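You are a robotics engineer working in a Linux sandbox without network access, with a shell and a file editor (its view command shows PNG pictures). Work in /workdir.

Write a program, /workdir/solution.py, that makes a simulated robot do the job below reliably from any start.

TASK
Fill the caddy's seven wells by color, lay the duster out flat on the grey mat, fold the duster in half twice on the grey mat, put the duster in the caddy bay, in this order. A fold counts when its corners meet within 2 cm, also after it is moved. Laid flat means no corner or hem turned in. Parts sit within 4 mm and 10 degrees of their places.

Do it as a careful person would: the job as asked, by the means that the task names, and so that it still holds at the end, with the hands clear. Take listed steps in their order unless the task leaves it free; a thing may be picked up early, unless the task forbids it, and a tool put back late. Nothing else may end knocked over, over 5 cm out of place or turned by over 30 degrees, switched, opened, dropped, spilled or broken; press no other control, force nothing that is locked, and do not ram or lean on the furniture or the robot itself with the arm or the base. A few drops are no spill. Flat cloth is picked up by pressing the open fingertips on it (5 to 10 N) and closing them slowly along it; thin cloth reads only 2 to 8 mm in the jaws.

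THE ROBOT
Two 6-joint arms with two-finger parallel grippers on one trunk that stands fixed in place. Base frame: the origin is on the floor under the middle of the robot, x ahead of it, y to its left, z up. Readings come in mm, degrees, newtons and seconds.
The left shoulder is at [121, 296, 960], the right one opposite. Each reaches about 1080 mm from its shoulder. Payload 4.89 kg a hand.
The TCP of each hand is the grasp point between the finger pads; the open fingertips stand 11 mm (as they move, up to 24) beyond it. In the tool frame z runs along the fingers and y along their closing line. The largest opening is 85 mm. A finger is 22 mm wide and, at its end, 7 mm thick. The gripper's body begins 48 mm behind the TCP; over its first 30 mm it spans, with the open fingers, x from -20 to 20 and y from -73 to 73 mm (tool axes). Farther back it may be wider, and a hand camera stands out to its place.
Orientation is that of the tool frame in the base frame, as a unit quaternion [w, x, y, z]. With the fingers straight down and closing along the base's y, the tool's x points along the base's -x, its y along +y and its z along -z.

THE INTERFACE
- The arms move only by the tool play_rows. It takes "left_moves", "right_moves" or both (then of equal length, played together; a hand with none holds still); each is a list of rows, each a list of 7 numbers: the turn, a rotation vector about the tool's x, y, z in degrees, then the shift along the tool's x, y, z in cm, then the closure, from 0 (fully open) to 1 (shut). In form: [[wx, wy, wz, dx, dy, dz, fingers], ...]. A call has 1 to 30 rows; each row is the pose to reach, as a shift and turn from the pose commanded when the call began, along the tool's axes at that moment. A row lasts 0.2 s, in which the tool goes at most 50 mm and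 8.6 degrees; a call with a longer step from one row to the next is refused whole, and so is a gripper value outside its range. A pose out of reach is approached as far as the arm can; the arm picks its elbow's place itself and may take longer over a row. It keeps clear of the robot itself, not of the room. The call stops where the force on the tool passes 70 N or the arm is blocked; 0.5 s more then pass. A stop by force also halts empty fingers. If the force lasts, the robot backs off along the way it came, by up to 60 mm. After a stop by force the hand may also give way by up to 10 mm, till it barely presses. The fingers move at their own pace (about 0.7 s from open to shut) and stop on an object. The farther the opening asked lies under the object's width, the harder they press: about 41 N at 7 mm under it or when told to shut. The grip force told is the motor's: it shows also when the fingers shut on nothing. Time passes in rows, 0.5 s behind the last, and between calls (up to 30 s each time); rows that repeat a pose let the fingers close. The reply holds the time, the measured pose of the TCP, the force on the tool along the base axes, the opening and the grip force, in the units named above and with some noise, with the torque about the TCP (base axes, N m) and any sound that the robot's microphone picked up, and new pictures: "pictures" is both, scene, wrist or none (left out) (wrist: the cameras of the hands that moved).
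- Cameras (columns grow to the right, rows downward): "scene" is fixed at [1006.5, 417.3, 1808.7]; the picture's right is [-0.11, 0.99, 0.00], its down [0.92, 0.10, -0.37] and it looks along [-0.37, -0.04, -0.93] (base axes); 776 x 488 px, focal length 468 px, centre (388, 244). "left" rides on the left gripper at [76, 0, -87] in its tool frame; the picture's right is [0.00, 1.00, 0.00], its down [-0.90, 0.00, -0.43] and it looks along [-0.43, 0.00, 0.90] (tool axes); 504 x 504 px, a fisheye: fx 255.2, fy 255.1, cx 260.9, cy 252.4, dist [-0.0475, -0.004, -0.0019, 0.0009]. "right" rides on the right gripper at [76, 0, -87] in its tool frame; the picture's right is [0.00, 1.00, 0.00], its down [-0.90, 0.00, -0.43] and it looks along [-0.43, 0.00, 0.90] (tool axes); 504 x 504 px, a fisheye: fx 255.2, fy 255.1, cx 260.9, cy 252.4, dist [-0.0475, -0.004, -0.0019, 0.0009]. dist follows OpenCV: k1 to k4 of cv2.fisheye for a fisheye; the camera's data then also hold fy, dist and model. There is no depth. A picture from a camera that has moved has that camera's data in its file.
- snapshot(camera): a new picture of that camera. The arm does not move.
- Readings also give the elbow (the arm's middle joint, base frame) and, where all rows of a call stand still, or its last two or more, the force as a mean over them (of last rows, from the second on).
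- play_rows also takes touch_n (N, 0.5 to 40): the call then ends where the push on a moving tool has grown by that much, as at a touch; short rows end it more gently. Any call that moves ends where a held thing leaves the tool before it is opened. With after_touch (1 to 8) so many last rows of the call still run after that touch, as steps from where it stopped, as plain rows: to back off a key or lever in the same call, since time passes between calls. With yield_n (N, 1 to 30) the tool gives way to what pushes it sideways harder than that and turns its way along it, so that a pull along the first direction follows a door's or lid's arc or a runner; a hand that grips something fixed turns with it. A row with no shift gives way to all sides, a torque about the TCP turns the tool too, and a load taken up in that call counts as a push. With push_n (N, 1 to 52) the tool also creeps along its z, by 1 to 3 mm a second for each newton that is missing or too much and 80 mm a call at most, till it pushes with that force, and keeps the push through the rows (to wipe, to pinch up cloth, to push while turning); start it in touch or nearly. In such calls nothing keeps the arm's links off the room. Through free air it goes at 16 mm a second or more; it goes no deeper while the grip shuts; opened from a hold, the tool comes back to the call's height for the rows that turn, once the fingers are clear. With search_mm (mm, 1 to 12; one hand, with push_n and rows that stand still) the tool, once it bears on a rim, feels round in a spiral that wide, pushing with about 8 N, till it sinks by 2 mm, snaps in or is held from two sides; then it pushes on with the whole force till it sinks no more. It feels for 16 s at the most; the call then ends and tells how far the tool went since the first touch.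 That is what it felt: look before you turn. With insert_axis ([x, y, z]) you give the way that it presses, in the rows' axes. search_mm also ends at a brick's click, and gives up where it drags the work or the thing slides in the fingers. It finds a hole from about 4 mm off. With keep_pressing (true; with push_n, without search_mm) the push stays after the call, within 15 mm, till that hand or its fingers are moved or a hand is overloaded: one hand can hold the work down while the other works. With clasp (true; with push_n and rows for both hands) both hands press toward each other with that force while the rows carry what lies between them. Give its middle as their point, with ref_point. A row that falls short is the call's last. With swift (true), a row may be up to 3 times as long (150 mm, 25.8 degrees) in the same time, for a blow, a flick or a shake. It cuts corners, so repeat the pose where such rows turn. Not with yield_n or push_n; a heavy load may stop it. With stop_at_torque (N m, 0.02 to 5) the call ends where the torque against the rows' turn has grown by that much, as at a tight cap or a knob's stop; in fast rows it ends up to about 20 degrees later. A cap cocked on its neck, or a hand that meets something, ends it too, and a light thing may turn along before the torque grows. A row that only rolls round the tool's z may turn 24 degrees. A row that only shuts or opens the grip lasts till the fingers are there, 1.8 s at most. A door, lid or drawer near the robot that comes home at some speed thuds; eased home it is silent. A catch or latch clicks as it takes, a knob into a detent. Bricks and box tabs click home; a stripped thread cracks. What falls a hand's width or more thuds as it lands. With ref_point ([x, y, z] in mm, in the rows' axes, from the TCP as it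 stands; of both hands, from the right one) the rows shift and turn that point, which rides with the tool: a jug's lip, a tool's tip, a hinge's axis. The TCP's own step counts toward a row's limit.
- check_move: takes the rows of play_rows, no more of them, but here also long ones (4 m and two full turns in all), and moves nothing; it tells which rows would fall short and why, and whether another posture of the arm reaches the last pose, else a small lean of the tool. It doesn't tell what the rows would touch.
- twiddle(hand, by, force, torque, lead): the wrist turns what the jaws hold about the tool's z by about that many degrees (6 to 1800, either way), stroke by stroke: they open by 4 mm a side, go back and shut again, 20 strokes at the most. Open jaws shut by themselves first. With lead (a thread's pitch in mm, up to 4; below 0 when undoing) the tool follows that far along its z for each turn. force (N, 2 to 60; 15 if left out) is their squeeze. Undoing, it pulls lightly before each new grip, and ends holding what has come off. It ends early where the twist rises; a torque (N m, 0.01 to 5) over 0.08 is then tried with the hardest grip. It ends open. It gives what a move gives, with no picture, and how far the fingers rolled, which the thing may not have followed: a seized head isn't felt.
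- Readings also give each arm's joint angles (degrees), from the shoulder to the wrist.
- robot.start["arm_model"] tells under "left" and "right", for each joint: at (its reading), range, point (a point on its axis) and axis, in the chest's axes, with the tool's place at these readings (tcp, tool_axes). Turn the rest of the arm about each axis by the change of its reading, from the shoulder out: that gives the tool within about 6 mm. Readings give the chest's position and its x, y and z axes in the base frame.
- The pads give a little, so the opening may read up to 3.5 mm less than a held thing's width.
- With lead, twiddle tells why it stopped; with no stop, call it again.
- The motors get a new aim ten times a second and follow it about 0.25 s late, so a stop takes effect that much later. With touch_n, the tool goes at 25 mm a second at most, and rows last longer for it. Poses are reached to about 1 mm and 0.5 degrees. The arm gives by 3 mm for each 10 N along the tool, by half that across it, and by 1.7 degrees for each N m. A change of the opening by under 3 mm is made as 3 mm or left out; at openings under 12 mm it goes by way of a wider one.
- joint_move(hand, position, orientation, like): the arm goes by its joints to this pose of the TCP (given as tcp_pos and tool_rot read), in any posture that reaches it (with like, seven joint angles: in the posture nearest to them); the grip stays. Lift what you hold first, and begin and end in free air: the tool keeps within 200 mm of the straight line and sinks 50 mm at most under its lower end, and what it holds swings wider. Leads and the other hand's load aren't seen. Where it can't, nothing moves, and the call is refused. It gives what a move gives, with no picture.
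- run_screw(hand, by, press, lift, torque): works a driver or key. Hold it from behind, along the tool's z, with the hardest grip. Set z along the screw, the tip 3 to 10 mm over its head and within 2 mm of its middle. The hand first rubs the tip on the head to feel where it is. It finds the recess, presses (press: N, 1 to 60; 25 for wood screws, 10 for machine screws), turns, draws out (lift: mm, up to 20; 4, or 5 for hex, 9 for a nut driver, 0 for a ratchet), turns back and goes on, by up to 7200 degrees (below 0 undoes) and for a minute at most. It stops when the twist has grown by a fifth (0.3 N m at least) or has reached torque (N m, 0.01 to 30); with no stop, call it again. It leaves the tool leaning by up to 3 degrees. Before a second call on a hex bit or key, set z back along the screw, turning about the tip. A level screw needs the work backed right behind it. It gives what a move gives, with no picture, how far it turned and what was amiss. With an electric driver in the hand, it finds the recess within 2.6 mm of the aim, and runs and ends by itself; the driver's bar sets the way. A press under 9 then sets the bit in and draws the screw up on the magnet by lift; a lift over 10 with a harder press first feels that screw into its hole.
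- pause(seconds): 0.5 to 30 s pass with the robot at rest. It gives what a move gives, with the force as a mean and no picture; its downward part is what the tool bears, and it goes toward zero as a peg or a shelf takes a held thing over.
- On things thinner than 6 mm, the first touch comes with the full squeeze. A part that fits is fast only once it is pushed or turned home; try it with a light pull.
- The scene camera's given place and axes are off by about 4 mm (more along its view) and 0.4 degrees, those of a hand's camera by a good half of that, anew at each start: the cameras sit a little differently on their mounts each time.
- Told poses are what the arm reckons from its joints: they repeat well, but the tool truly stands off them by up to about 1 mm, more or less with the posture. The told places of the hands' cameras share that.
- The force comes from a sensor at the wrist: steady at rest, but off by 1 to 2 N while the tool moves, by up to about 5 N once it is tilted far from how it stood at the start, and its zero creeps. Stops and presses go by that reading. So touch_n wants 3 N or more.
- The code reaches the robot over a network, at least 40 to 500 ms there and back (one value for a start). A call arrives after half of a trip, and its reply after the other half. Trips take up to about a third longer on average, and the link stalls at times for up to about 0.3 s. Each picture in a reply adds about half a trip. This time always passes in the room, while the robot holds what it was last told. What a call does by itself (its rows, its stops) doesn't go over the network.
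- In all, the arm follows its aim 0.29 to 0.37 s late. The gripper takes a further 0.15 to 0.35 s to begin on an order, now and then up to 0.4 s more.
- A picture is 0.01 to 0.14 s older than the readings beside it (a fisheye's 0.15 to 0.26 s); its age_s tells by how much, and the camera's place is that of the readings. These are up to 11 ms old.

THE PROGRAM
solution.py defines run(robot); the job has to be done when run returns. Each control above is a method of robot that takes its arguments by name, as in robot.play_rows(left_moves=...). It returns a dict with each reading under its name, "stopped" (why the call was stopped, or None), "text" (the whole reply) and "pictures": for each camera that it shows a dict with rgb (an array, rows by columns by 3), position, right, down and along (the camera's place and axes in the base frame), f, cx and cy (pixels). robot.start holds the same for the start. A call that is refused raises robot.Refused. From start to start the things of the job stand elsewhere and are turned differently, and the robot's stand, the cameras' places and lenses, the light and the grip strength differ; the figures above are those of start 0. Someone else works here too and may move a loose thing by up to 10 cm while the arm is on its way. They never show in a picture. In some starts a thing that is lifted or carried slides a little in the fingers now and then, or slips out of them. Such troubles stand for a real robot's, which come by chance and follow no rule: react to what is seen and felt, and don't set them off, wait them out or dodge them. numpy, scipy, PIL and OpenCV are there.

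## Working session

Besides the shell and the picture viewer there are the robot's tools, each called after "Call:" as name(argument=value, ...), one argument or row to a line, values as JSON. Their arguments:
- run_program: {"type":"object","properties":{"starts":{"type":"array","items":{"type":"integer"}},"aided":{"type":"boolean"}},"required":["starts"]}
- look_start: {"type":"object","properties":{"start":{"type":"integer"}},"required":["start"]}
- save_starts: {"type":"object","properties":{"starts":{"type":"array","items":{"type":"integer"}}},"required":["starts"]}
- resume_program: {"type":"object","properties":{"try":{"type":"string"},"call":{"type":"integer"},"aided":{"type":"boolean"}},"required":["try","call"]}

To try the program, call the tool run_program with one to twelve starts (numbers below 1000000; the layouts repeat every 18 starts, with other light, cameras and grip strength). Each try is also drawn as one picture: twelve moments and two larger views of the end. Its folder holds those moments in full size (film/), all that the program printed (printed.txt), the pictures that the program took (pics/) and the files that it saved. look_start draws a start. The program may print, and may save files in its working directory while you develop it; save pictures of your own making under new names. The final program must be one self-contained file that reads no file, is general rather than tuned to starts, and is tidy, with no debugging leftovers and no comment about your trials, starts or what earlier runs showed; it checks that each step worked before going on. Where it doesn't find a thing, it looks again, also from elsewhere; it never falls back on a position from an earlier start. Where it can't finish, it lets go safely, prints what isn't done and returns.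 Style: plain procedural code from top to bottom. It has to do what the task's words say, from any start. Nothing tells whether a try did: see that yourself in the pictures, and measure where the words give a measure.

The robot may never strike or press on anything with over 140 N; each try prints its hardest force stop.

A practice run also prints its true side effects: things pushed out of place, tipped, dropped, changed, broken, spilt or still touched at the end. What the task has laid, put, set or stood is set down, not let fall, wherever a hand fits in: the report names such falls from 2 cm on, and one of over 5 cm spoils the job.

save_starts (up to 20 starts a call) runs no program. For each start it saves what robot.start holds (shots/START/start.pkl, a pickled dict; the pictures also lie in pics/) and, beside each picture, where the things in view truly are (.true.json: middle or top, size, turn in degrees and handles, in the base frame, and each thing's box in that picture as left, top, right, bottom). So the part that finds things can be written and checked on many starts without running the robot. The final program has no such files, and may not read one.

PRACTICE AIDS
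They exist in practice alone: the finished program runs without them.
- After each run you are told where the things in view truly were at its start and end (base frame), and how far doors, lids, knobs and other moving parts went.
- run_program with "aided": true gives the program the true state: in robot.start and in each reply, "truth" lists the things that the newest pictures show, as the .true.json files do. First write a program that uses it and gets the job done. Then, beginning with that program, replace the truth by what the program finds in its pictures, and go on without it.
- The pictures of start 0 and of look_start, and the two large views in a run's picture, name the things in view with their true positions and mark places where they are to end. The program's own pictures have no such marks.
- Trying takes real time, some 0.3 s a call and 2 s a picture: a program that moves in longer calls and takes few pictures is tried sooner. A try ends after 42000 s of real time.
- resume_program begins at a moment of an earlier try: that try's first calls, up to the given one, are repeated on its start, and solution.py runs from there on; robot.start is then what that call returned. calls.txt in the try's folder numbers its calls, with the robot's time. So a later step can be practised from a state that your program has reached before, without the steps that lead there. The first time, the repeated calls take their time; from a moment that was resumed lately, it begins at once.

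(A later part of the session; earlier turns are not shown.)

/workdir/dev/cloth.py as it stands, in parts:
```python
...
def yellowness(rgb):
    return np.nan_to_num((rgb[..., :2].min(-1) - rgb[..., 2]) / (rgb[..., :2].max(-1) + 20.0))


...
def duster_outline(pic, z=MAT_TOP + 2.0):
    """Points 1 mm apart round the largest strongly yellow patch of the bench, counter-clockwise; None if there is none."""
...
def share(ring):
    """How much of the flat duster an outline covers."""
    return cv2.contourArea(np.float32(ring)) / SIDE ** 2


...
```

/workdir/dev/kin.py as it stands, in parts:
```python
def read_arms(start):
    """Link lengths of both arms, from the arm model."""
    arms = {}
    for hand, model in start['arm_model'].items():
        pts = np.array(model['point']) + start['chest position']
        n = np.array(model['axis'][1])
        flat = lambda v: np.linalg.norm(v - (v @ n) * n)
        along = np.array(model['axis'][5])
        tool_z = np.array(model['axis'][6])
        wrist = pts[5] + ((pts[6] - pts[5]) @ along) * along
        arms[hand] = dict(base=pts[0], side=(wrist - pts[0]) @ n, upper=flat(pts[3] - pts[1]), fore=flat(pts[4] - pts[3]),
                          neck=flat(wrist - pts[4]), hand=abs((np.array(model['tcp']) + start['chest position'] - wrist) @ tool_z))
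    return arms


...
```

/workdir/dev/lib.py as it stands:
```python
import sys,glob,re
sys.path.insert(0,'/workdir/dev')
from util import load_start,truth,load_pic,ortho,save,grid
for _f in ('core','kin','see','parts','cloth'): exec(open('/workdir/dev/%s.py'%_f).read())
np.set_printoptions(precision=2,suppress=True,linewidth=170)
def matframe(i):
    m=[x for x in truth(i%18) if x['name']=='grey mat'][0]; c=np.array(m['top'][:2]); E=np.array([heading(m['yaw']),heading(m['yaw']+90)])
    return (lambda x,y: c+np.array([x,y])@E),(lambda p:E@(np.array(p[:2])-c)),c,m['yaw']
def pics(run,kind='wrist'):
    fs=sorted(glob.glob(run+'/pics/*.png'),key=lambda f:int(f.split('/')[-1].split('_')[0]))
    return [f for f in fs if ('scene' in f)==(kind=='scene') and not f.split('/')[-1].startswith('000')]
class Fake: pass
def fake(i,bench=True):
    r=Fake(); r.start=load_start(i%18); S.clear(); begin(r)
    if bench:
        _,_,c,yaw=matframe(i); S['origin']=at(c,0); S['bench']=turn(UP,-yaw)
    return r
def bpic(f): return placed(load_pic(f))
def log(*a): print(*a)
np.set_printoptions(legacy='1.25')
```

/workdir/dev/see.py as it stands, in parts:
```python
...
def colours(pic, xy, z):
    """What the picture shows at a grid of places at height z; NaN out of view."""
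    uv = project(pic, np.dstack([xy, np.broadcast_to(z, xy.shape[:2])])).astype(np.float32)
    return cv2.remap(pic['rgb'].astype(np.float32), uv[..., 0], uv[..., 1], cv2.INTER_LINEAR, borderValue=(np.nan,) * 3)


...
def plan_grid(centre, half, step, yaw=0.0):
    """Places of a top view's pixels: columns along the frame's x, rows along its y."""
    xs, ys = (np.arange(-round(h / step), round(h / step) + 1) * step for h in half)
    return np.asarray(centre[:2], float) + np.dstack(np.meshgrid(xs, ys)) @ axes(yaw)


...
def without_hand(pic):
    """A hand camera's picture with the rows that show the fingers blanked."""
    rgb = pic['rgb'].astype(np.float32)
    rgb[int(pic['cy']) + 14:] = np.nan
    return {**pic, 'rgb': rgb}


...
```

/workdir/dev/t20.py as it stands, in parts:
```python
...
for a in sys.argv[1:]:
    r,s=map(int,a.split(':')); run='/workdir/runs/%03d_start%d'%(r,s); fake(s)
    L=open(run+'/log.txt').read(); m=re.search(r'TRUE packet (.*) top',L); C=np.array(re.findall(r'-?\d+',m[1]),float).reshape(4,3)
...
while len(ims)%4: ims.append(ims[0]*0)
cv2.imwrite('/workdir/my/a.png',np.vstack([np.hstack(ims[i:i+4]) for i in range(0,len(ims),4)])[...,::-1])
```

Call:
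run_program(
  starts=[138,139,140,141,142,143,144,145,146,147,148,149],
  aided=true,
)

```text
start 138: the program ran to its end; ended at 252 s after 103 calls; force stops 0; side effects: none; picture: runs/136_start138/film.png
truly, at the start (base frame, mm): paint pot middle [1041.0, -430.0, 746.0], turned -14.0 degrees; paint pot middle [968.0, -416.0, 746.0], turned 100.0 degrees; paint pot middle [967.0, -336.0, 746.0], turned -107.0 degrees; wax stick middle [985.0, -276.0, 745.0], turned -5.0 degrees; wax stick middle [842.0, -351.0, 745.0], turned -118.0 degrees; wax stick middle [900.0, -352.0, 745.0], turned 67.0 degrees; wax stick middle [842.0, -272.0, 745.0], turned -175.0 degrees; duster middle [660.0, -335.0, 734.0], its own corners [[606.0, -266.0, 721.0], [552.0, -324.0, 721.0], [778.0, -352.0, 722.0], [774.0, -263.0, 722.0]], 36% lying open; grey mat top [798.0, -25.0, 722.0], turned -90.0 degrees; caddy bay top [686.0, -533.0, 726.0], turned -90.0 degrees
truly, at the end (base frame, mm): paint pot middle [1041.0, -430.0, 746.0], turned -14.0 degrees; paint pot middle [968.0, -416.0, 746.0], turned 100.0 degrees; paint pot middle [967.0, -336.0, 746.0], turned -107.0 degrees; wax stick middle [985.0, -276.0, 745.0], turned -5.0 degrees; wax stick middle [842.0, -351.0, 745.0], turned -118.0 degrees; wax stick middle [900.0, -352.0, 745.0], turned 67.0 degrees; wax stick middle [842.0, -272.0, 745.0], turned -175.0 degrees; duster middle [687.0, -542.0, 729.0], its own corners [[757.0, -476.0, 727.0], [755.0, -474.0, 727.0], [762.0, -472.0, 727.0], [766.0, -487.0, 729.0]], 27% lying open; grey mat top [798.0, -25.0, 722.0], turned -90.0 degrees; caddy bay top [686.0, -533.0, 726.0], turned -90.0 degrees; touch-up caddy middle [748.0,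 -533.0, 738.0], turned -90.0 degrees

start 139: the program ran to its end; ended at 280 s after 106 calls; force stops 0; side effects: none; picture: runs/136_start139/film.png
truly, at the start (base frame, mm): paint pot middle [918.0, 485.0, 746.0], turned 63.0 degrees; paint pot middle [1021.0, 385.0, 746.0], turned 161.0 degrees; paint pot middle [913.0, 379.0, 746.0], turned 136.0 degrees; wax stick middle [815.0, 363.0, 745.0], turned -50.0 degrees; wax stick middle [863.0, 449.0, 745.0], turned 92.0 degrees; wax stick middle [769.0, 385.0, 745.0], turned -51.0 degrees; wax stick middle [809.0, 424.0, 745.0], turned -178.0 degrees; duster middle [693.0, 235.0, 735.0], its own corners [[622.0, 258.0, 721.0], [614.0, 168.0, 720.0], [805.0, 282.0, 722.0], [725.0, 358.0, 722.0]], 35% lying open; grey mat top [582.0, 547.0, 722.0], turned -45.0 degrees; caddy bay top [862.0, 108.0, 726.0], turned -45.0 degrees; work shorts middle [310.0, 776.0, 746.0], its own corners (two of the hem, then the upper outer ends) [[384.0, 811.0, 721.0], [265.0, 680.0, 721.0], [314.0, 787.0, 741.0], [342.0, 773.0, 748.0]], the middle of its top edge [389.0, 798.0, 744.0], 21% lying open
truly, at the end (base frame, mm): paint pot middle [918.0, 485.0, 746.0], turned 63.0 degrees; paint pot middle [1021.0, 385.0, 746.0], turned 161.0 degrees; paint pot middle [913.0, 379.0, 746.0], turned 136.0 degrees; wax stick middle [815.0, 363.0, 745.0], turned -50.0 degrees; wax stick middle [863.0, 449.0, 745.0], turned 92.0 degrees; wax stick middle [769.0, 385.0, 745.0], turned -51.0 degrees; wax stick middle [809.0, 424.0, 745.0], turned -178.0 degrees; duster middle [862.0, 104.0, 730.0], its own corners [[852.0, 190.0, 727.0], [875.0, 210.0, 734.0], [882.0, 209.0, 727.0], [854.0, 190.0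, 727.0]], 27% lying open; grey mat top [582.0, 547.0, 722.0], turned -45.0 degrees; caddy bay top [862.0, 108.0, 726.0], turned -45.0 degrees; touch-up caddy middle [906.0, 152.0, 738.0], turned -45.0 degrees

start 140: the program ran to its end; ended at 270 s after 103 calls; force stops 0; side effects: none; picture: runs/136_start140/film.png
truly, at the start (base frame, mm): paint pot middle [988.0, -287.0, 746.0], turned 8.0 degrees; paint pot middle [1055.0, -306.0, 746.0], turned -9.0 degrees; paint pot middle [923.0, -250.0, 746.0], turned -110.0 degrees; wax stick middle [827.0, -295.0, 745.0], turned -34.0 degrees; wax stick middle [942.0, -407.0, 745.0], turned 156.0 degrees; wax stick middle [900.0, -335.0, 745.0], turned -41.0 degrees; wax stick middle [866.0, -264.0, 745.0], turned -91.0 degrees; duster middle [675.0, -315.0, 734.0], its own corners [[666.0, -255.0, 721.0], [585.0, -308.0, 720.0], [796.0, -339.0, 721.0], [762.0, -219.0, 725.0]], 34% lying open; grey mat top [798.0, -25.0, 722.0], turned -90.0 degrees; caddy bay top [686.0, -533.0, 726.0], turned -90.0 degrees; touch-up caddy middle [748.0, -533.0, 738.0], turned -90.0 degrees
truly, at the end (base frame, mm): paint pot middle [988.0, -287.0, 746.0], turned 8.0 degrees; paint pot middle [1055.0, -306.0, 746.0], turned -9.0 degrees; paint pot middle [923.0, -250.0, 746.0], turned -110.0 degrees; wax stick middle [827.0, -295.0, 745.0], turned -34.0 degrees; wax stick middle [942.0, -407.0, 745.0], turned 156.0 degrees; wax stick middle [900.0, -335.0, 745.0], turned -41.0 degrees; wax stick middle [866.0, -264.0, 745.0], turned -91.0 degrees; duster middle [687.0, -535.0, 729.0], its own corners [[758.0, -468.0, 727.0], [751.0, -469.0, 728.0], [758.0, -464.0, 730.0], [754.0, -463.0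, 736.0]], 27% lying open; grey mat top [798.0, -25.0, 722.0], turned -90.0 degrees; caddy bay top [686.0, -533.0, 726.0], turned -90.0 degrees; touch-up caddy middle [748.0, -533.0, 738.0], turned -90.0 degrees

start 141: the program ran to its end; ended at 284 s after 104 calls; force stops 0; side effects: none; picture: runs/136_start141/film.png
truly, at the start (base frame, mm): paint pot middle [890.0, -378.0, 746.0], turned -28.0 degrees; paint pot middle [978.0, -368.0, 746.0], turned 137.0 degrees; paint pot middle [961.0, -300.0, 746.0], turned 168.0 degrees; wax stick middle [1068.0, -219.0, 745.0], turned 138.0 degrees; wax stick middle [936.0, -242.0, 745.0], turned -168.0 degrees; wax stick middle [1013.0, -471.0, 745.0], turned -151.0 degrees; wax stick middle [836.0, -300.0, 745.0], turned -41.0 degrees; duster middle [681.0, -345.0, 735.0], its own corners [[651.0, -284.0, 721.0], [570.0, -345.0, 721.0], [791.0, -365.0, 721.0], [773.0, -251.0, 722.0]], 35% lying open; grey mat top [798.0, -25.0, 722.0], turned -90.0 degrees; caddy bay top [686.0, -533.0, 726.0], turned -90.0 degrees; work shorts middle [768.0, 330.0, 746.0], its own corners (two of the hem, then the upper outer ends) [[845.0, 302.0, 721.0], [668.0, 294.0, 721.0], [779.0, 334.0, 741.0], [789.0, 305.0, 748.0]], the middle of its top edge [840.0, 289.0, 744.0], 21% lying open; touch-up caddy middle [748.0, -533.0, 738.0], turned -90.0 degrees
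truly, at the end (base frame, mm): paint pot middle [890.0, -378.0, 746.0], turned -28.0 degrees; paint pot middle [978.0, -368.0, 746.0], turned 137.0 degrees; paint pot middle [961.0, -300.0, 746.0], turned 168.0 degrees; wax stick middle [1068.0, -219.0, 745.0], turned 138.0 degrees; wax stick middle [936.0, -242.0, 745.0], turned -168.0 degrees; wax stick middle [1013.0, -471.0, 745.0], turned -151.0 degrees; wax stick middle [836.0, -300.0, 745.0], turned -41.0 degrees; duster middle [689.0, -531.0, 729.0], its own corners [[764.0, -471.0, 727.0], [758.0, -465.0, 727.0], [755.0, -458.0, 727.0], [759.0, -461.0, 737.0]], 25% lying open; grey mat top [798.0, -25.0, 722.0], turned -90.0 degrees; caddy bay top [686.0, -533.0, 726.0], turned -90.0 degrees; touch-up caddy middle [748.0, -533.0, 738.0], turned -90.0 degrees

start 142: the program ran to its end; ended at 275 s after 103 calls; force stops 0; side effects: none; picture: runs/136_start142/film.png
truly, at the start (base frame, mm): paint pot middle [891.0, -264.0, 746.0], turned 147.0 degrees; paint pot middle [972.0, -308.0, 746.0], turned -97.0 degrees; paint pot middle [1021.0, -219.0, 746.0], turned 138.0 degrees; wax stick middle [950.0, -381.0, 745.0], turned -38.0 degrees; wax stick middle [960.0, -441.0, 745.0], turned 1.0 degrees; wax stick middle [875.0, -202.0, 745.0], turned -125.0 degrees; wax stick middle [955.0, -223.0, 745.0], turned -73.0 degrees; duster middle [698.0, -271.0, 735.0], its own corners [[681.0, -230.0, 721.0], [599.0, -257.0, 721.0], [819.0, -298.0, 721.0], [796.0, -195.0, 721.0]], 33% lying open; grey mat top [798.0, 25.0, 722.0], turned -90.0 degrees; caddy bay top [686.0, -483.0, 726.0], turned -90.0 degrees
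truly, at the end (base frame, mm): paint pot middle [891.0, -264.0, 746.0], turned 147.0 degrees; paint pot middle [972.0, -308.0, 746.0], turned -97.0 degrees; paint pot middle [1021.0, -219.0, 746.0], turned 138.0 degrees; wax stick middle [950.0, -381.0, 745.0], turned -38.0 degrees; wax stick middle [960.0, -441.0, 745.0], turned 1.0 degrees; wax stick middle [875.0, -202.0, 745.0], turned -125.0 degrees; wax stick middle [955.0, -223.0, 745.0], turned -73.0 degrees; duster middle [687.0, -483.0, 729.0], its own corners [[751.0, -411.0, 727.0], [754.0, -409.0, 732.0], [762.0, -414.0, 736.0], [752.0, -416.0, 727.0]], 27% lying open; grey mat top [798.0, 25.0, 722.0], turned -90.0 degrees; caddy bay top [686.0, -483.0, 726.0], turned -90.0 degrees; touch-up caddy middle [748.0, -483.0, 738.0], turned -90.0 degrees

start 143: the program ran to its end; ended at 355 s after 148 calls; force stops 0; side effects: none; picture: runs/136_start143/film.png
truly, at the start (base frame, mm): paint pot middle [833.0, 389.0, 746.0], turned -99.0 degrees; paint pot middle [912.0, 368.0, 746.0], turned 2.0 degrees; paint pot middle [917.0, 500.0, 746.0], turned -123.0 degrees; wax stick middle [863.0, 464.0, 745.0], turned -153.0 degrees; wax stick middle [904.0, 440.0, 745.0], turned -104.0 degrees; wax stick middle [1037.0, 457.0, 745.0], turned 47.0 degrees; wax stick middle [991.0, 475.0, 745.0], turned 53.0 degrees; duster middle [696.0, 246.0, 734.0], its own corners [[641.0, 277.0, 721.0], [607.0, 188.0, 721.0], [794.0, 305.0, 722.0], [713.0, 374.0, 722.0]], 35% lying open; grey mat top [582.0, 547.0, 722.0], turned -45.0 degrees; caddy bay top [862.0, 108.0, 726.0], turned -45.0 degrees; work shorts middle [310.0, 776.0, 746.0], its own corners (two of the hem, then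 the upper outer ends) [[384.0, 811.0, 721.0], [265.0, 680.0, 721.0], [314.0, 787.0, 741.0], [342.0, 773.0, 748.0]], the middle of its top edge [389.0, 798.0, 744.0], 21% lying open
truly, at the end (base frame, mm): paint pot middle [833.0, 389.0, 746.0], turned -99.0 degrees; paint pot middle [912.0, 368.0, 746.0], turned 2.0 degrees; paint pot middle [917.0, 500.0, 746.0], turned -123.0 degrees; wax stick middle [863.0, 464.0, 745.0], turned -153.0 degrees; wax stick middle [904.0, 440.0, 745.0], turned -104.0 degrees; wax stick middle [1037.0, 457.0, 745.0], turned 47.0 degrees; wax stick middle [991.0, 475.0, 745.0], turned 53.0 degrees; duster middle [558.0, 518.0, 723.0], its own corners [[585.0, 314.0, 723.0], [380.0, 501.0, 725.0], [520.0, 722.0, 731.0], [760.0, 555.0, 723.0]], 97% lying open; grey mat top [582.0, 547.0, 722.0], turned -45.0 degrees; caddy bay top [862.0, 108.0, 726.0], turned -45.0 degrees; folded work shorts middle [71.0, 1007.0, 744.0], turned -44.0 degrees; folded work shorts middle [63.0, 1006.0, 728.0], turned -46.0 degrees

start 144: the program ran to its end; ended at 383 s after 137 calls; force stops 0; side effects: none; picture: runs/136_start144/film.png
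truly, at the start (base frame, mm): paint pot middle [902.0, 544.0, 746.0], turned -174.0 degrees; paint pot middle [1018.0, 430.0, 746.0], turned 88.0 degrees; paint pot middle [834.0, 451.0, 746.0], turned -53.0 degrees; wax stick middle [976.0, 555.0, 745.0], turned -111.0 degrees; wax stick middle [899.0, 426.0, 745.0], turned 79.0 degrees; wax stick middle [957.0, 598.0, 745.0], turned 116.0 degrees; wax stick middle [907.0, 342.0, 745.0], turned 9.0 degrees; duster middle [750.0, 270.0, 736.0], its own corners [[678.0, 295.0, 721.0], [650.0, 208.0, 721.0], [849.0, 327.0, 722.0], [785.0, 399.0, 722.0]], 35% lying open; grey mat top [582.0, 547.0, 722.0], turned -45.0 degrees; caddy bay top [862.0, 108.0, 726.0], turned -45.0 degrees; work shorts middle [310.0, 776.0, 746.0], its own corners (two of the hem, then the upper outer ends) [[384.0, 811.0, 721.0], [265.0, 680.0, 721.0], [314.0, 787.0, 741.0], [342.0, 773.0, 748.0]], the middle of its top edge [389.0, 799.0, 744.0], 21% lying open; touch-up caddy middle [906.0, 152.0, 738.0], turned -45.0 degrees
truly, at the end (base frame, mm): paint pot middle [902.0, 544.0, 746.0], turned -174.0 degrees; paint pot middle [1018.0, 430.0, 746.0], turned 88.0 degrees; paint pot middle [834.0, 451.0, 746.0], turned -53.0 degrees; wax stick middle [976.0, 555.0, 745.0], turned -111.0 degrees; wax stick middle [899.0, 426.0, 745.0], turned 79.0 degrees; wax stick middle [957.0, 598.0, 745.0], turned 116.0 degrees; wax stick middle [907.0, 342.0, 745.0], turned 9.0 degrees; duster middle [868.0, 106.0, 730.0], its own corners [[874.0, 208.0, 730.0], [890.0, 202.0, 734.0], [899.0, 197.0, 730.0], [858.0, 197.0, 740.0]], 27% lying open; grey mat top [582.0, 547.0, 722.0], turned -45.0 degrees; caddy bay top [862.0, 108.0, 726.0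], turned -45.0 degrees; touch-up caddy middle [906.0, 152.0, 738.0], turned -45.0 degrees

start 145: the program ran to its end; ended at 315 s after 120 calls; force stops 0; side effects: none; picture: runs/136_start145/film.png
truly, at the start (base frame, mm): paint pot middle [1038.0, -258.0, 746.0], turned 143.0 degrees; paint pot middle [924.0, -332.0, 746.0], turned -59.0 degrees; paint pot middle [851.0, -309.0, 746.0], turned 107.0 degrees; wax stick middle [900.0, -214.0, 745.0], turned -147.0 degrees; wax stick middle [949.0, -224.0, 745.0], turned -159.0 degrees; wax stick middle [1002.0, -322.0, 745.0], turned 23.0 degrees; wax stick middle [954.0, -394.0, 745.0], turned -109.0 degrees; duster middle [661.0, -273.0, 737.0], its own corners [[633.0, -238.0, 721.0], [553.0, -273.0, 721.0], [793.0, -291.0, 721.0], [759.0, -189.0, 722.0]], 32% lying open; grey mat top [798.0, 25.0, 722.0], turned -90.0 degrees; caddy bay top [686.0, -483.0, 726.0], turned -90.0 degrees; touch-up caddy middle [748.0, -483.0, 738.0], turned -90.0 degrees; work shorts middle [768.0, 380.0, 746.0], its own corners (two of the hem, then the upper outer ends) [[845.0, 352.0, 721.0], [668.0, 344.0, 721.0], [779.0, 384.0, 741.0], [789.0, 355.0, 748.0]], the middle of its top edge [840.0, 339.0, 744.0], 21% lying open
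truly, at the end (base frame, mm): paint pot middle [1038.0, -258.0, 746.0], turned 143.0 degrees; paint pot middle [924.0, -332.0, 746.0], turned -59.0 degrees; paint pot middle [851.0, -309.0, 746.0], turned 107.0 degrees; wax stick middle [900.0, -214.0, 745.0], turned -147.0 degrees; wax stick middle [949.0, -224.0, 745.0], turned -159.0 degrees; wax stick middle [1002.0, -322.0, 745.0], turned 23.0 degrees; wax stick middle [954.0, -394.0, 745.0], turned -109.0 degrees; duster middle [687.0, -488.0, 729.0], its own corners [[760.0, -425.0, 727.0], [754.0, -425.0, 728.0], [758.0, -419.0, 728.0], [747.0, -431.0, 739.0]], 26% lying open; grey mat top [798.0, 25.0, 722.0], turned -90.0 degrees; caddy bay top [686.0, -483.0, 726.0], turned -90.0 degrees; touch-up caddy middle [748.0, -483.0, 738.0], turned -90.0 degrees

start 146: the program ran to its end; ended at 280 s after 106 calls; force stops 0; side effects: none; picture: runs/136_start146/film.png
truly, at the start (base frame, mm): paint pot middle [976.0, 505.0, 746.0], turned -54.0 degrees; paint pot middle [882.0, 413.0, 746.0], turned -129.0 degrees; paint pot middle [1037.0, 422.0, 746.0], turned 6.0 degrees; wax stick middle [801.0, 396.0, 745.0], turned -110.0 degrees; wax stick middle [822.0, 462.0, 745.0], turned 156.0 degrees; wax stick middle [890.0, 506.0, 745.0], turned -163.0 degrees; wax stick middle [864.0, 334.0, 745.0], turned 61.0 degrees; duster middle [702.0, 249.0, 734.0], its own corners [[645.0, 282.0, 721.0], [618.0, 176.0, 721.0], [809.0, 311.0, 722.0], [704.0, 382.0, 722.0]], 36% lying open; grey mat top [582.0, 547.0, 722.0], turned -45.0 degrees; caddy bay top [862.0, 108.0, 726.0], turned -45.0 degrees; work shorts middle [310.0, 776.0, 746.0], its own corners (two of the hem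, then the upper outer ends) [[384.0, 811.0, 721.0], [265.0, 680.0, 721.0], [314.0, 787.0, 741.0], [342.0, 773.0, 748.0]], the middle of its top edge [389.0, 798.0, 744.0], 21% lying open
truly, at the end (base frame, mm): paint pot middle [976.0, 505.0, 746.0], turned -54.0 degrees; paint pot middle [882.0, 413.0, 746.0], turned -129.0 degrees; paint pot middle [1037.0, 422.0, 746.0], turned 6.0 degrees; wax stick middle [801.0, 396.0, 745.0], turned -110.0 degrees; wax stick middle [822.0, 462.0, 745.0], turned 156.0 degrees; wax stick middle [890.0, 506.0, 745.0], turned -163.0 degrees; wax stick middle [864.0, 334.0, 745.0], turned 61.0 degrees; duster middle [861.0, 111.0, 729.0], its own corners [[853.0, 209.0, 727.0], [857.0, 210.0, 735.0], [868.0, 207.0, 727.0], [861.0, 208.0, 727.0]], 25% lying open; grey mat top [582.0, 547.0, 722.0], turned -45.0 degrees; caddy bay top [862.0, 108.0, 726.0], turned -45.0 degrees; touch-up caddy middle [906.0, 152.0, 738.0], turned -45.0 degrees

start 147: the program ran to its end; ended at 283 s after 103 calls; force stops 0; side effects: none; picture: runs/136_start147/film.png
truly, at the start (base frame, mm): paint pot middle [931.0, -249.0, 746.0], turned -151.0 degrees; paint pot middle [926.0, -325.0, 746.0], turned 73.0 degrees; paint pot middle [1018.0, -252.0, 746.0], turned 13.0 degrees; wax stick middle [869.0, -263.0, 745.0], turned -116.0 degrees; wax stick middle [827.0, -264.0, 745.0], turned -18.0 degrees; wax stick middle [1026.0, -364.0, 745.0], turned 45.0 degrees; wax stick middle [830.0, -346.0, 745.0], turned -105.0 degrees; duster middle [654.0, -272.0, 735.0], its own corners [[638.0, -208.0, 721.0], [557.0, -256.0, 721.0], [773.0, -309.0, 721.0], [727.0, -180.0, 722.0]], 32% lying open; grey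 mat top [798.0, 25.0, 722.0], turned -90.0 degrees; caddy bay top [686.0, -483.0, 726.0], turned -90.0 degrees; touch-up caddy middle [748.0, -483.0, 738.0], turned -90.0 degrees
truly, at the end (base frame, mm): paint pot middle [931.0, -249.0, 746.0], turned -151.0 degrees; paint pot middle [926.0, -325.0, 746.0], turned 73.0 degrees; paint pot middle [1018.0, -252.0, 746.0], turned 13.0 degrees; wax stick middle [869.0, -263.0, 745.0], turned -116.0 degrees; wax stick middle [827.0, -264.0, 745.0], turned -18.0 degrees; wax stick middle [1026.0, -364.0, 745.0], turned 45.0 degrees; wax stick middle [830.0, -346.0, 745.0], turned -105.0 degrees; duster middle [689.0, -485.0, 729.0], its own corners [[759.0, -417.0, 728.0], [743.0, -422.0, 737.0], [766.0, -419.0, 742.0], [758.0, -419.0, 727.0]], 27% lying open; grey mat top [798.0, 25.0, 722.0], turned -90.0 degrees; caddy bay top [686.0, -483.0, 726.0], turned -90.0 degrees; touch-up caddy middle [748.0, -483.0, 738.0], turned -90.0 degrees

start 148: the program ran to its end; ended at 326 s after 106 calls; force stops 0; side effects: none; picture: runs/136_start148/film.png
truly, at the start (base frame, mm): paint pot middle [943.0, 476.0, 746.0], turned 171.0 degrees; paint pot middle [767.0, 414.0, 746.0], turned -110.0 degrees; paint pot middle [876.0, 512.0, 746.0], turned -42.0 degrees; wax stick middle [897.0, 418.0, 745.0], turned -79.0 degrees; wax stick middle [1024.0, 444.0, 745.0], turned -57.0 degrees; wax stick middle [818.0, 451.0, 745.0], turned 143.0 degrees; wax stick middle [993.0, 343.0, 745.0], turned 149.0 degrees; duster middle [702.0, 254.0, 734.0], its own corners [[618.0, 275.0, 721.0], [609.0, 188.0, 721.0], [796.0, 315.0, 721.0], [699.0, 380.0, 728.0]], 37% lying open; grey mat top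 [582.0, 547.0, 722.0], turned -45.0 degrees; caddy bay top [862.0, 108.0, 726.0], turned -45.0 degrees; work shorts middle [310.0, 776.0, 746.0], its own corners (two of the hem, then the upper outer ends) [[384.0, 811.0, 721.0], [265.0, 680.0, 721.0], [314.0, 787.0, 741.0], [342.0, 773.0, 748.0]], the middle of its top edge [389.0, 798.0, 744.0], 21% lying open
truly, at the end (base frame, mm): paint pot middle [943.0, 476.0, 746.0], turned 171.0 degrees; paint pot middle [767.0, 414.0, 746.0], turned -110.0 degrees; paint pot middle [876.0, 512.0, 746.0], turned -42.0 degrees; wax stick middle [897.0, 418.0, 745.0], turned -79.0 degrees; wax stick middle [1024.0, 444.0, 745.0], turned -57.0 degrees; wax stick middle [818.0, 451.0, 745.0], turned 143.0 degrees; wax stick middle [993.0, 343.0, 745.0], turned 149.0 degrees; duster middle [868.0, 105.0, 729.0], its own corners [[872.0, 204.0, 727.0], [873.0, 202.0, 732.0], [883.0, 199.0, 727.0], [873.0, 203.0, 727.0]], 26% lying open; grey mat top [582.0, 547.0, 722.0], turned -45.0 degrees; caddy bay top [862.0, 108.0, 726.0], turned -45.0 degrees; touch-up caddy middle [906.0, 152.0, 738.0], turned -45.0 degrees

start 149: the program ran to its end; ended at 873 s after 317 calls; force stops 0; side effects: none; picture: runs/136_start149/film.png
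truly, at the start (base frame, mm): paint pot middle [936.0, 420.0, 746.0], turned 73.0 degrees; paint pot middle [863.0, 345.0, 746.0], turned -86.0 degrees; paint pot middle [847.0, 467.0, 746.0], turned -79.0 degrees; wax stick middle [1041.0, 483.0, 745.0], turned 9.0 degrees; wax stick middle [928.0, 497.0, 745.0], turned 20.0 degrees; wax stick middle [898.0, 585.0, 745.0], turned -138.0 degrees; wax stick middle [793.0, 375.0, 745.0], turned -44.0 degrees; duster middle [707.0, 240.0, 736.0], its own corners [[630.0, 251.0, 721.0], [630.0, 160.0, 721.0], [795.0, 314.0, 721.0], [693.0, 366.0, 722.0]], 36% lying open; grey mat top [582.0, 547.0, 722.0], turned -45.0 degrees; caddy bay top [862.0, 108.0, 726.0], turned -45.0 degrees; work shorts middle [310.0, 776.0, 746.0], its own corners (two of the hem, then the upper outer ends) [[384.0, 811.0, 721.0], [265.0, 680.0, 721.0], [314.0, 787.0, 741.0], [342.0, 773.0, 748.0]], the middle of its top edge [389.0, 798.0, 744.0], 21% lying open
truly, at the end (base frame, mm): paint pot middle [936.0, 420.0, 746.0], turned 73.0 degrees; paint pot middle [863.0, 345.0, 746.0], turned -86.0 degrees; paint pot middle [847.0, 467.0, 746.0], turned -79.0 degrees; wax stick middle [1041.0, 483.0, 745.0], turned 9.0 degrees; wax stick middle [928.0, 497.0, 745.0], turned 20.0 degrees; wax stick middle [898.0, 585.0, 745.0], turned -138.0 degrees; wax stick middle [793.0, 375.0, 745.0], turned -44.0 degrees; duster middle [522.0, 505.0, 729.0], its own corners [[575.0, 649.0, 729.0], [688.0, 471.0, 723.0], [587.0, 409.0, 723.0], [424.0, 458.0, 722.0]], 48% lying open; grey mat top [582.0, 547.0, 722.0], turned -45.0 degrees; caddy bay top [862.0, 108.0, 726.0], turned -45.0 degrees; folded work shorts middle [71.0, 1007.0, 744.0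], turned -44.0 degrees; folded work shorts middle [63.0, 1006.0, 728.0], turned -46.0 degrees
```

```bash
cd /workdir/dev; W=400 python3 st.py $(ls ../runs | tail -1 | cut -c1-3)
```

```text
138 H # bias 19.0 36 d 73 L2.2 100(3) F 49/p16 # over [17. 21.] 27/a16 P27/a16 s4.1 # bay [149. 156. 168. 156.] [-76.86 -83.25] [88.99 81.95] B27/a17
139 D # bias 19.0 35 d 65 L2.8 SHORT 98(6) F 50/p45 # over [19. 21.] 28/a73 P28/a73 s2.6 # bay [165. 154. 173. 164.] [-85.98 -83.99] [87. 93.95] B27/a35
140 H # bias 19.0 34 d 71 L4.1 98(9) F 49/p19 # over [20. 16.] 27/a28 P27/a28 s3.2 # bay [152. 152. 153. 151.] [-75.99 -80.47] [80. 77.] B27/a11
141 H # bias 19.0 35 d 72 L2.6 99(4) F 50/p27 # over [21. 20.] 28/a28 P28/a28 s4.8 # bay [155. 160. 159. 154.] [-80. -80.] [81.37 81.8 ] B25/a15
142 H # bias 14.0 33 d 64 L5.1 100(8) F 49/p10 # over [20. 18.] 27/a16 P27/a16 s5.2 # bay [155. 158. 167. 154.] [-78.97 -85.43] [81.83 83.26] B27/a14
143 D # bias 19.0 35 d 55 L7.3 94(18) L3.1 98(17) L3.9n 89 L4.9n 81 L6.6 TROUBLE
144 D # bias 19.0 35 d 74 L2.6 SHORT 96(5) L2.2 100(5) F 51/p25 # over [24. 18.] 27/a47 P27/a47 s3.6 # bay [147. 156. 167. 153.] [-85.57 -80.95] [85.66 92.47] B27/a42
145 H # bias 14.0 32 d 76 L4.3 77 L4.1 98(8) F 50/p33 # over [19. 16.] 27/a21 P27/a21 s3.2 # bay [156. 156. 157. 155.] [-77. -80.69] [83. 81.62] B26/a19
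146 D # bias 19.0 36 d 62 L2.8 99(7) F 49/p18 # over [20. 19.] 28/a25 P28/a25 s4.8 # bay [156. 159. 157. 153.] [-83.88 -81.69] [78.61 81.21] B25/a15
147 H # bias 9.0 32 d 73 L2.2 98(7) F 50/p27 # over [24. 18.] 26/a28 P26/a28 s3.2 # bay [155. 155. 161. 154.] [-82.15 -76. ] [80. 92.45] B27/a23
148 D # bias 9.0 37 d 74 L4.4 98(5) F 49/p19 # over [17. 19.] 27/a22 P27/a22 s3.5 # bay [149. 154. 158. 151.] [-75.99 -81.99] [86. 80.8] B26/a12
149 D # bias 9.0 36 d 36 d 35 # rope 355 # stretch 40 L6.9 44 d 36 # rope 353 # stretch 40 L10.7 47 d 35 # rope 304 d 42 # rope 332 d 40 # rope 297 # stretch 44 L12.5 44 d 22 # rope 252 d 26 # rope 287 d 37 # rope 312 # stretch 37 L8.9 SHORT SHORT SHORT SHORT SHORT SHORT SHORT TROUBLE
```

```bash
cd /workdir/runs; for s in 138 139 140 141 142 144 145 146 147 148; do echo "== $s"; grep -h "TRUE packet\|stowed\|TRUE flat\|fold 1\|SHORT" 136_start$s/log.txt | cut -c6-128; grep -h -A1 "gathered" 136_start$s/log.txt | grep "TRUE survey" | tail -1 | cut -c6-100; done
```

```text
== 138
fold 1 [   2.33 -185.91] [  2.94 108.68] mid [   2.33 -185.91] [  2.94 108.68] ironed [0. 1.]
TRUE flat (-137,114,6) (149,112,9) (156,-183,8) (-141,-182,8) top 11.0 open 1.0 pairs 296 all 417 w 85.3 0.0
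TRUE packet (-17,-193,1) (-10,-195,1) (-12,-209,1) (-14,-209,1) top 21.0 open 0.27 pairs 7 all 16 w 15.6 0.0
TRUE stowed (451,-41,5) (449,-43,5) (447,-36,5) (462,-32,7) top 27.0 open 0.27 pairs 14 all 17 w 15.6 0.0
TRUE survey (-17,22,5) (-6,20,3) (-16,-271,-11) (-19,-274,5) top 16.0 open 0.49 pairs 16 all 29
== 139
SHORT stopped in row 4 (right hand): the held thing left the tool; the comma []
fold 1 [  31.75 -176.51] [-17.82 114.46] mid [  32.06 -176.46] [-17.5  114.52] ironed [-1.  -0.2]
TRUE flat (177,-156,8) (-117,-200,5) (-163,80,8) (127,138,1) top 12.0 open 0.98 pairs 296 all 416 w 0.0 85.1
TRUE packet (144,-175,2) (78,-187,5) (70,-176,1) (112,-185,1) top 21.0 open 0.28 pairs 33 all 73 w 0.0 15.5
TRUE stowed (443,-62,5) (445,-31,12) (451,-27,5) (445,-60,5) top 30.0 open 0.27 pairs 9 all 35 w 0.0 15.5
TRUE survey (103,-274,-29) (64,-280,-7) (61,13,12) (61,-1,2) top 21.0 open 0.5 pairs 45 all 293
== 140
fold 1 [  -6.54 -199.08] [-24.87  87.96] mid [  -6.54 -199.08] [-24.87  87.96] ironed [ 0. -1.]
TRUE flat (-169,73,13) (115,94,7) (140,-196,9) (-146,-217,7) top 13.0 open 0.98 pairs 286 all 409 w 84.8 0.0
TRUE packet (-34,-183,1) (-29,-178,5) (-27,-206,1) (-27,-205,10) top 15.0 open 0.27 pairs 9 all 28 w 15.6 0.0
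TRUE stowed (443,-40,5) (444,-47,6) (439,-40,8) (438,-44,14) top 18.0 open 0.27 pairs 7 all 11 w 16.0 0.0
TRUE survey (-22,13,11) (-18,9,1) (-16,-274,-18) (-17,-281,0) top 14.0 open 0.49 pairs 19 all 2
== 141
fold 1 [  -0.28 -177.32] [ -8.41 113.99] mid [  -0.28 -177.32] [ -8.41 113.99] ironed [0. 1.]
TRUE flat (-153,115,7) (133,123,1) (149,-172,5) (-145,-178,14) top 14.0 open 0.99 pairs 294 all 416 w 85.2 0.0
TRUE packet (-18,-193,1) (-12,-192,2) (-3,-217,1) (-10,-218,12) top 14.0 open 0.28 pairs 13 all 28 w 16.5 0.0
TRUE stowed (446,-34,5) (440,-40,5) (433,-43,5) (436,-39,15) top 19.0 open 0.25 pairs 11 all 15 w 16.5 0.0
TRUE survey (-21,14,11) (-11,13,4) (-7,-274,-18) (-15,-278,8) top 15.0 open 0.5 pairs 27 all 29
== 142
fold 1 [  -0.17 -189.04] [ -6.52 103.74] mid [  -0.17 -189.04] [ -6.52 103.74] ironed [ 0. -1.]
TRUE flat (139,107,2) (142,-190,1) (-145,-194,9) (-146,98,1) top 11.0 open 1.0 pairs 287 all 413 w 85.2 0.0
TRUE packet (-12,-193,2) (-11,-206,6) (-15,-205,11) (-15,-191,2) top 15.0 open 0.27 pairs 6 all 16 w 15.9 0.0
TRUE stowed (436,-47,5) (434,-44,10) (439,-36,14) (441,-46,5) top 21.0 open 0.27 pairs 10 all 14 w 15.9 0.0
TRUE survey (-14,23,1) (-14,-275,-3) (-20,-275,6) (-17,19,1) top 14.0 open 0.49 pairs 10 all 29
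== 144
SHORT stopped in row 4 (right hand): the held thing left the tool; the comma []
fold 1 [  32.73 -182.56] [-17.64 106.06] mid [  35.27 -182.11] [-15.1 106.5] ironed [-1.  -0.2]
TRUE flat (180,-157,3) (131,135,2) (-161,77,1) (-105,-205,13) top 13.0 open 1.0 pairs 296 all 413 w 0.0 85.3
TRUE packet (50,-207,1) (48,-194,3) (45,-182,2) (74,-217,15) top 24.0 open 0.27 pairs 29 all 47 w 0.0 15.5
TRUE stowed (446,-33,8) (462,-26,12) (472,-23,8) (443,-52,18) top 30.0 open 0.27 pairs 21 all 42 w 0.0 15.5
TRUE survey (54,-272,-6) (59,22,3) (58,14,8) (75,-281,5) top 13.0 open 0.51 pairs 25 all 303 w 
== 145
fold 1 [ -14.04 -205.55] [-28.04  85.3 ] mid [ -14.04 -205.55] [-28.04  85.3 ] ironed [ 0. -1.]
TRUE flat (-174,74,8) (117,90,1) (136,-201,9) (-155,-204,15) top 15.0 open 0.98 pairs 291 all 414 w 84.7 0.0
TRUE packet (-42,-181,1) (-35,-178,2) (-34,-199,1) (-24,-187,12) top 15.0 open 0.27 pairs 19 all 21 w 15.6 0.0
TRUE stowed (450,-38,5) (450,-44,6) (444,-40,6) (456,-51,17) top 19.0 open 0.26 pairs 18 all 19 w 15.6 0.0
TRUE survey (-23,17,8) (-20,10,2) (-16,-272,-18) (-14,-270,15) top 15.0 open 0.5 pairs 33 all 2
== 146
fold 1 [  37.51 -176.83] [-18.2  110.19] mid [  39.17 -176.51] [-16.54 110.51] ironed [-1.  -0.2]
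TRUE flat (184,-147,9) (-105,-204,4) (-163,78,10) (123,140,1) top 11.0 open 0.99 pairs 293 all 414 w 0.0 85.1
TRUE packet (48,-204,1) (43,-204,8) (34,-182,1) (39,-182,2) top 15.0 open 0.28 pairs 8 all 25 w 0.0 16.1
TRUE stowed (431,-47,5) (433,-44,13) (443,-38,5) (437,-42,5) top 19.0 open 0.25 pairs 8 all 15 w 0.0 16.1
TRUE survey (66,-272,-14) (58,-277,2) (58,18,14) (60,16,2) top 15.0 open 0.49 pairs 18 all 295 
== 147
fold 1 [  -2.38 -195.24] [ 8.94 93.11] mid [  -2.38 -195.24] [ 8.94 93.11] ironed [ 0. -1.]
TRUE flat (161,79,5) (135,-205,1) (-140,-198,9) (-136,98,1) top 12.0 open 0.98 pairs 296 all 409 w 85.1 0.0
TRUE packet (0,-192,3) (25,-191,11) (4,-197,16) (-2,-192,2) top 18.0 open 0.26 pairs 22 all 28 w 16.0 0.0
TRUE stowed (442,-39,6) (447,-55,15) (444,-32,20) (444,-40,5) top 23.0 open 0.27 pairs 19 all 23 w 16.0 0.0
TRUE survey (-15,11,1) (5,-277,-6) (-18,-282,8) (-24,12,1) top 16.0 open 0.5 pairs 27 all 294 w
== 148
fold 1 [  32.56 -176.95] [-25.07 108.25] mid [  35.59 -176.34] [-22.04 108.86] ironed [-1.  -0.2]
TRUE flat (185,-151,1) (-107,-196,6) (-165,83,8) (127,136,1) top 12.0 open 0.98 pairs 292 all 420 w 0.0 84.8
TRUE packet (64,-204,1) (59,-199,6) (50,-187,1) (54,-187,2) top 15.0 open 0.27 pairs 9 all 22 w 0.0 15.7
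TRUE stowed (448,-37,5) (450,-38,10) (459,-33,5) (449,-37,5) top 19.0 open 0.26 pairs 10 all 12 w 0.0 15.7
TRUE survey (67,-279,-12) (59,-274,5) (56,21,9) (56,13,1) top 14.0 open 0.49 pairs 19 all 300 w
```

```bash
cd /workdir/dev; cat > t24.py <<'EOF'
# close looks (flat, strip, packet, bay) of runs: RUN start...
from lib import *
run=int(sys.argv[1]); rows=[]
for s in map(int,sys.argv[2:]):
    d='/workdir/runs/%03d_start%d'%(run,s); fake(s); ims=[]
    for f in pics(d):
        p=bpic(f)
        if not (abs(p['position'][2]-1100)<6 or abs(p['position'][2]-965)<4) or p['along'][2]>-.8: continue
        p=without_hand(p); ring=duster_outline(p)
        if ring is None: continue
        c=(ring.min(0)+ring.max(0))/2; h=175 if share(ring)>.36 else 105
        g=plan_grid(c,(h,h),2*h/380)[::-1]
        im=np.nan_to_num(colours(p,g,726.))[:380,:380]
        y=im[...,:2].mean(-1); m=yellowness(im)>.3; lo,hi=np.percentile(y[m],[1,99])
        im=np.where(m[...,None],np.clip((y-lo)/(hi-lo)*200+40,0,255)[...,None]*[1,1,.5],im*.6).astype(np.uint8).copy()
        cv2.putText(im,'%d:%s'%(s,f.split('/')[-1][:3]),(2,14),0,0.5,(255,0,0),1); ims.append(im)
    ims=ims[-4:]
    rows.append(np.hstack(ims+[np.zeros((380,380,3),np.uint8)]*(4-len(ims))))
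cv2.imwrite('/workdir/my/a.png',np.vstack(rows)[...,::-1])
EOF
python3 t24.py 136 139 144 147 145
```

```text
(no output)
```

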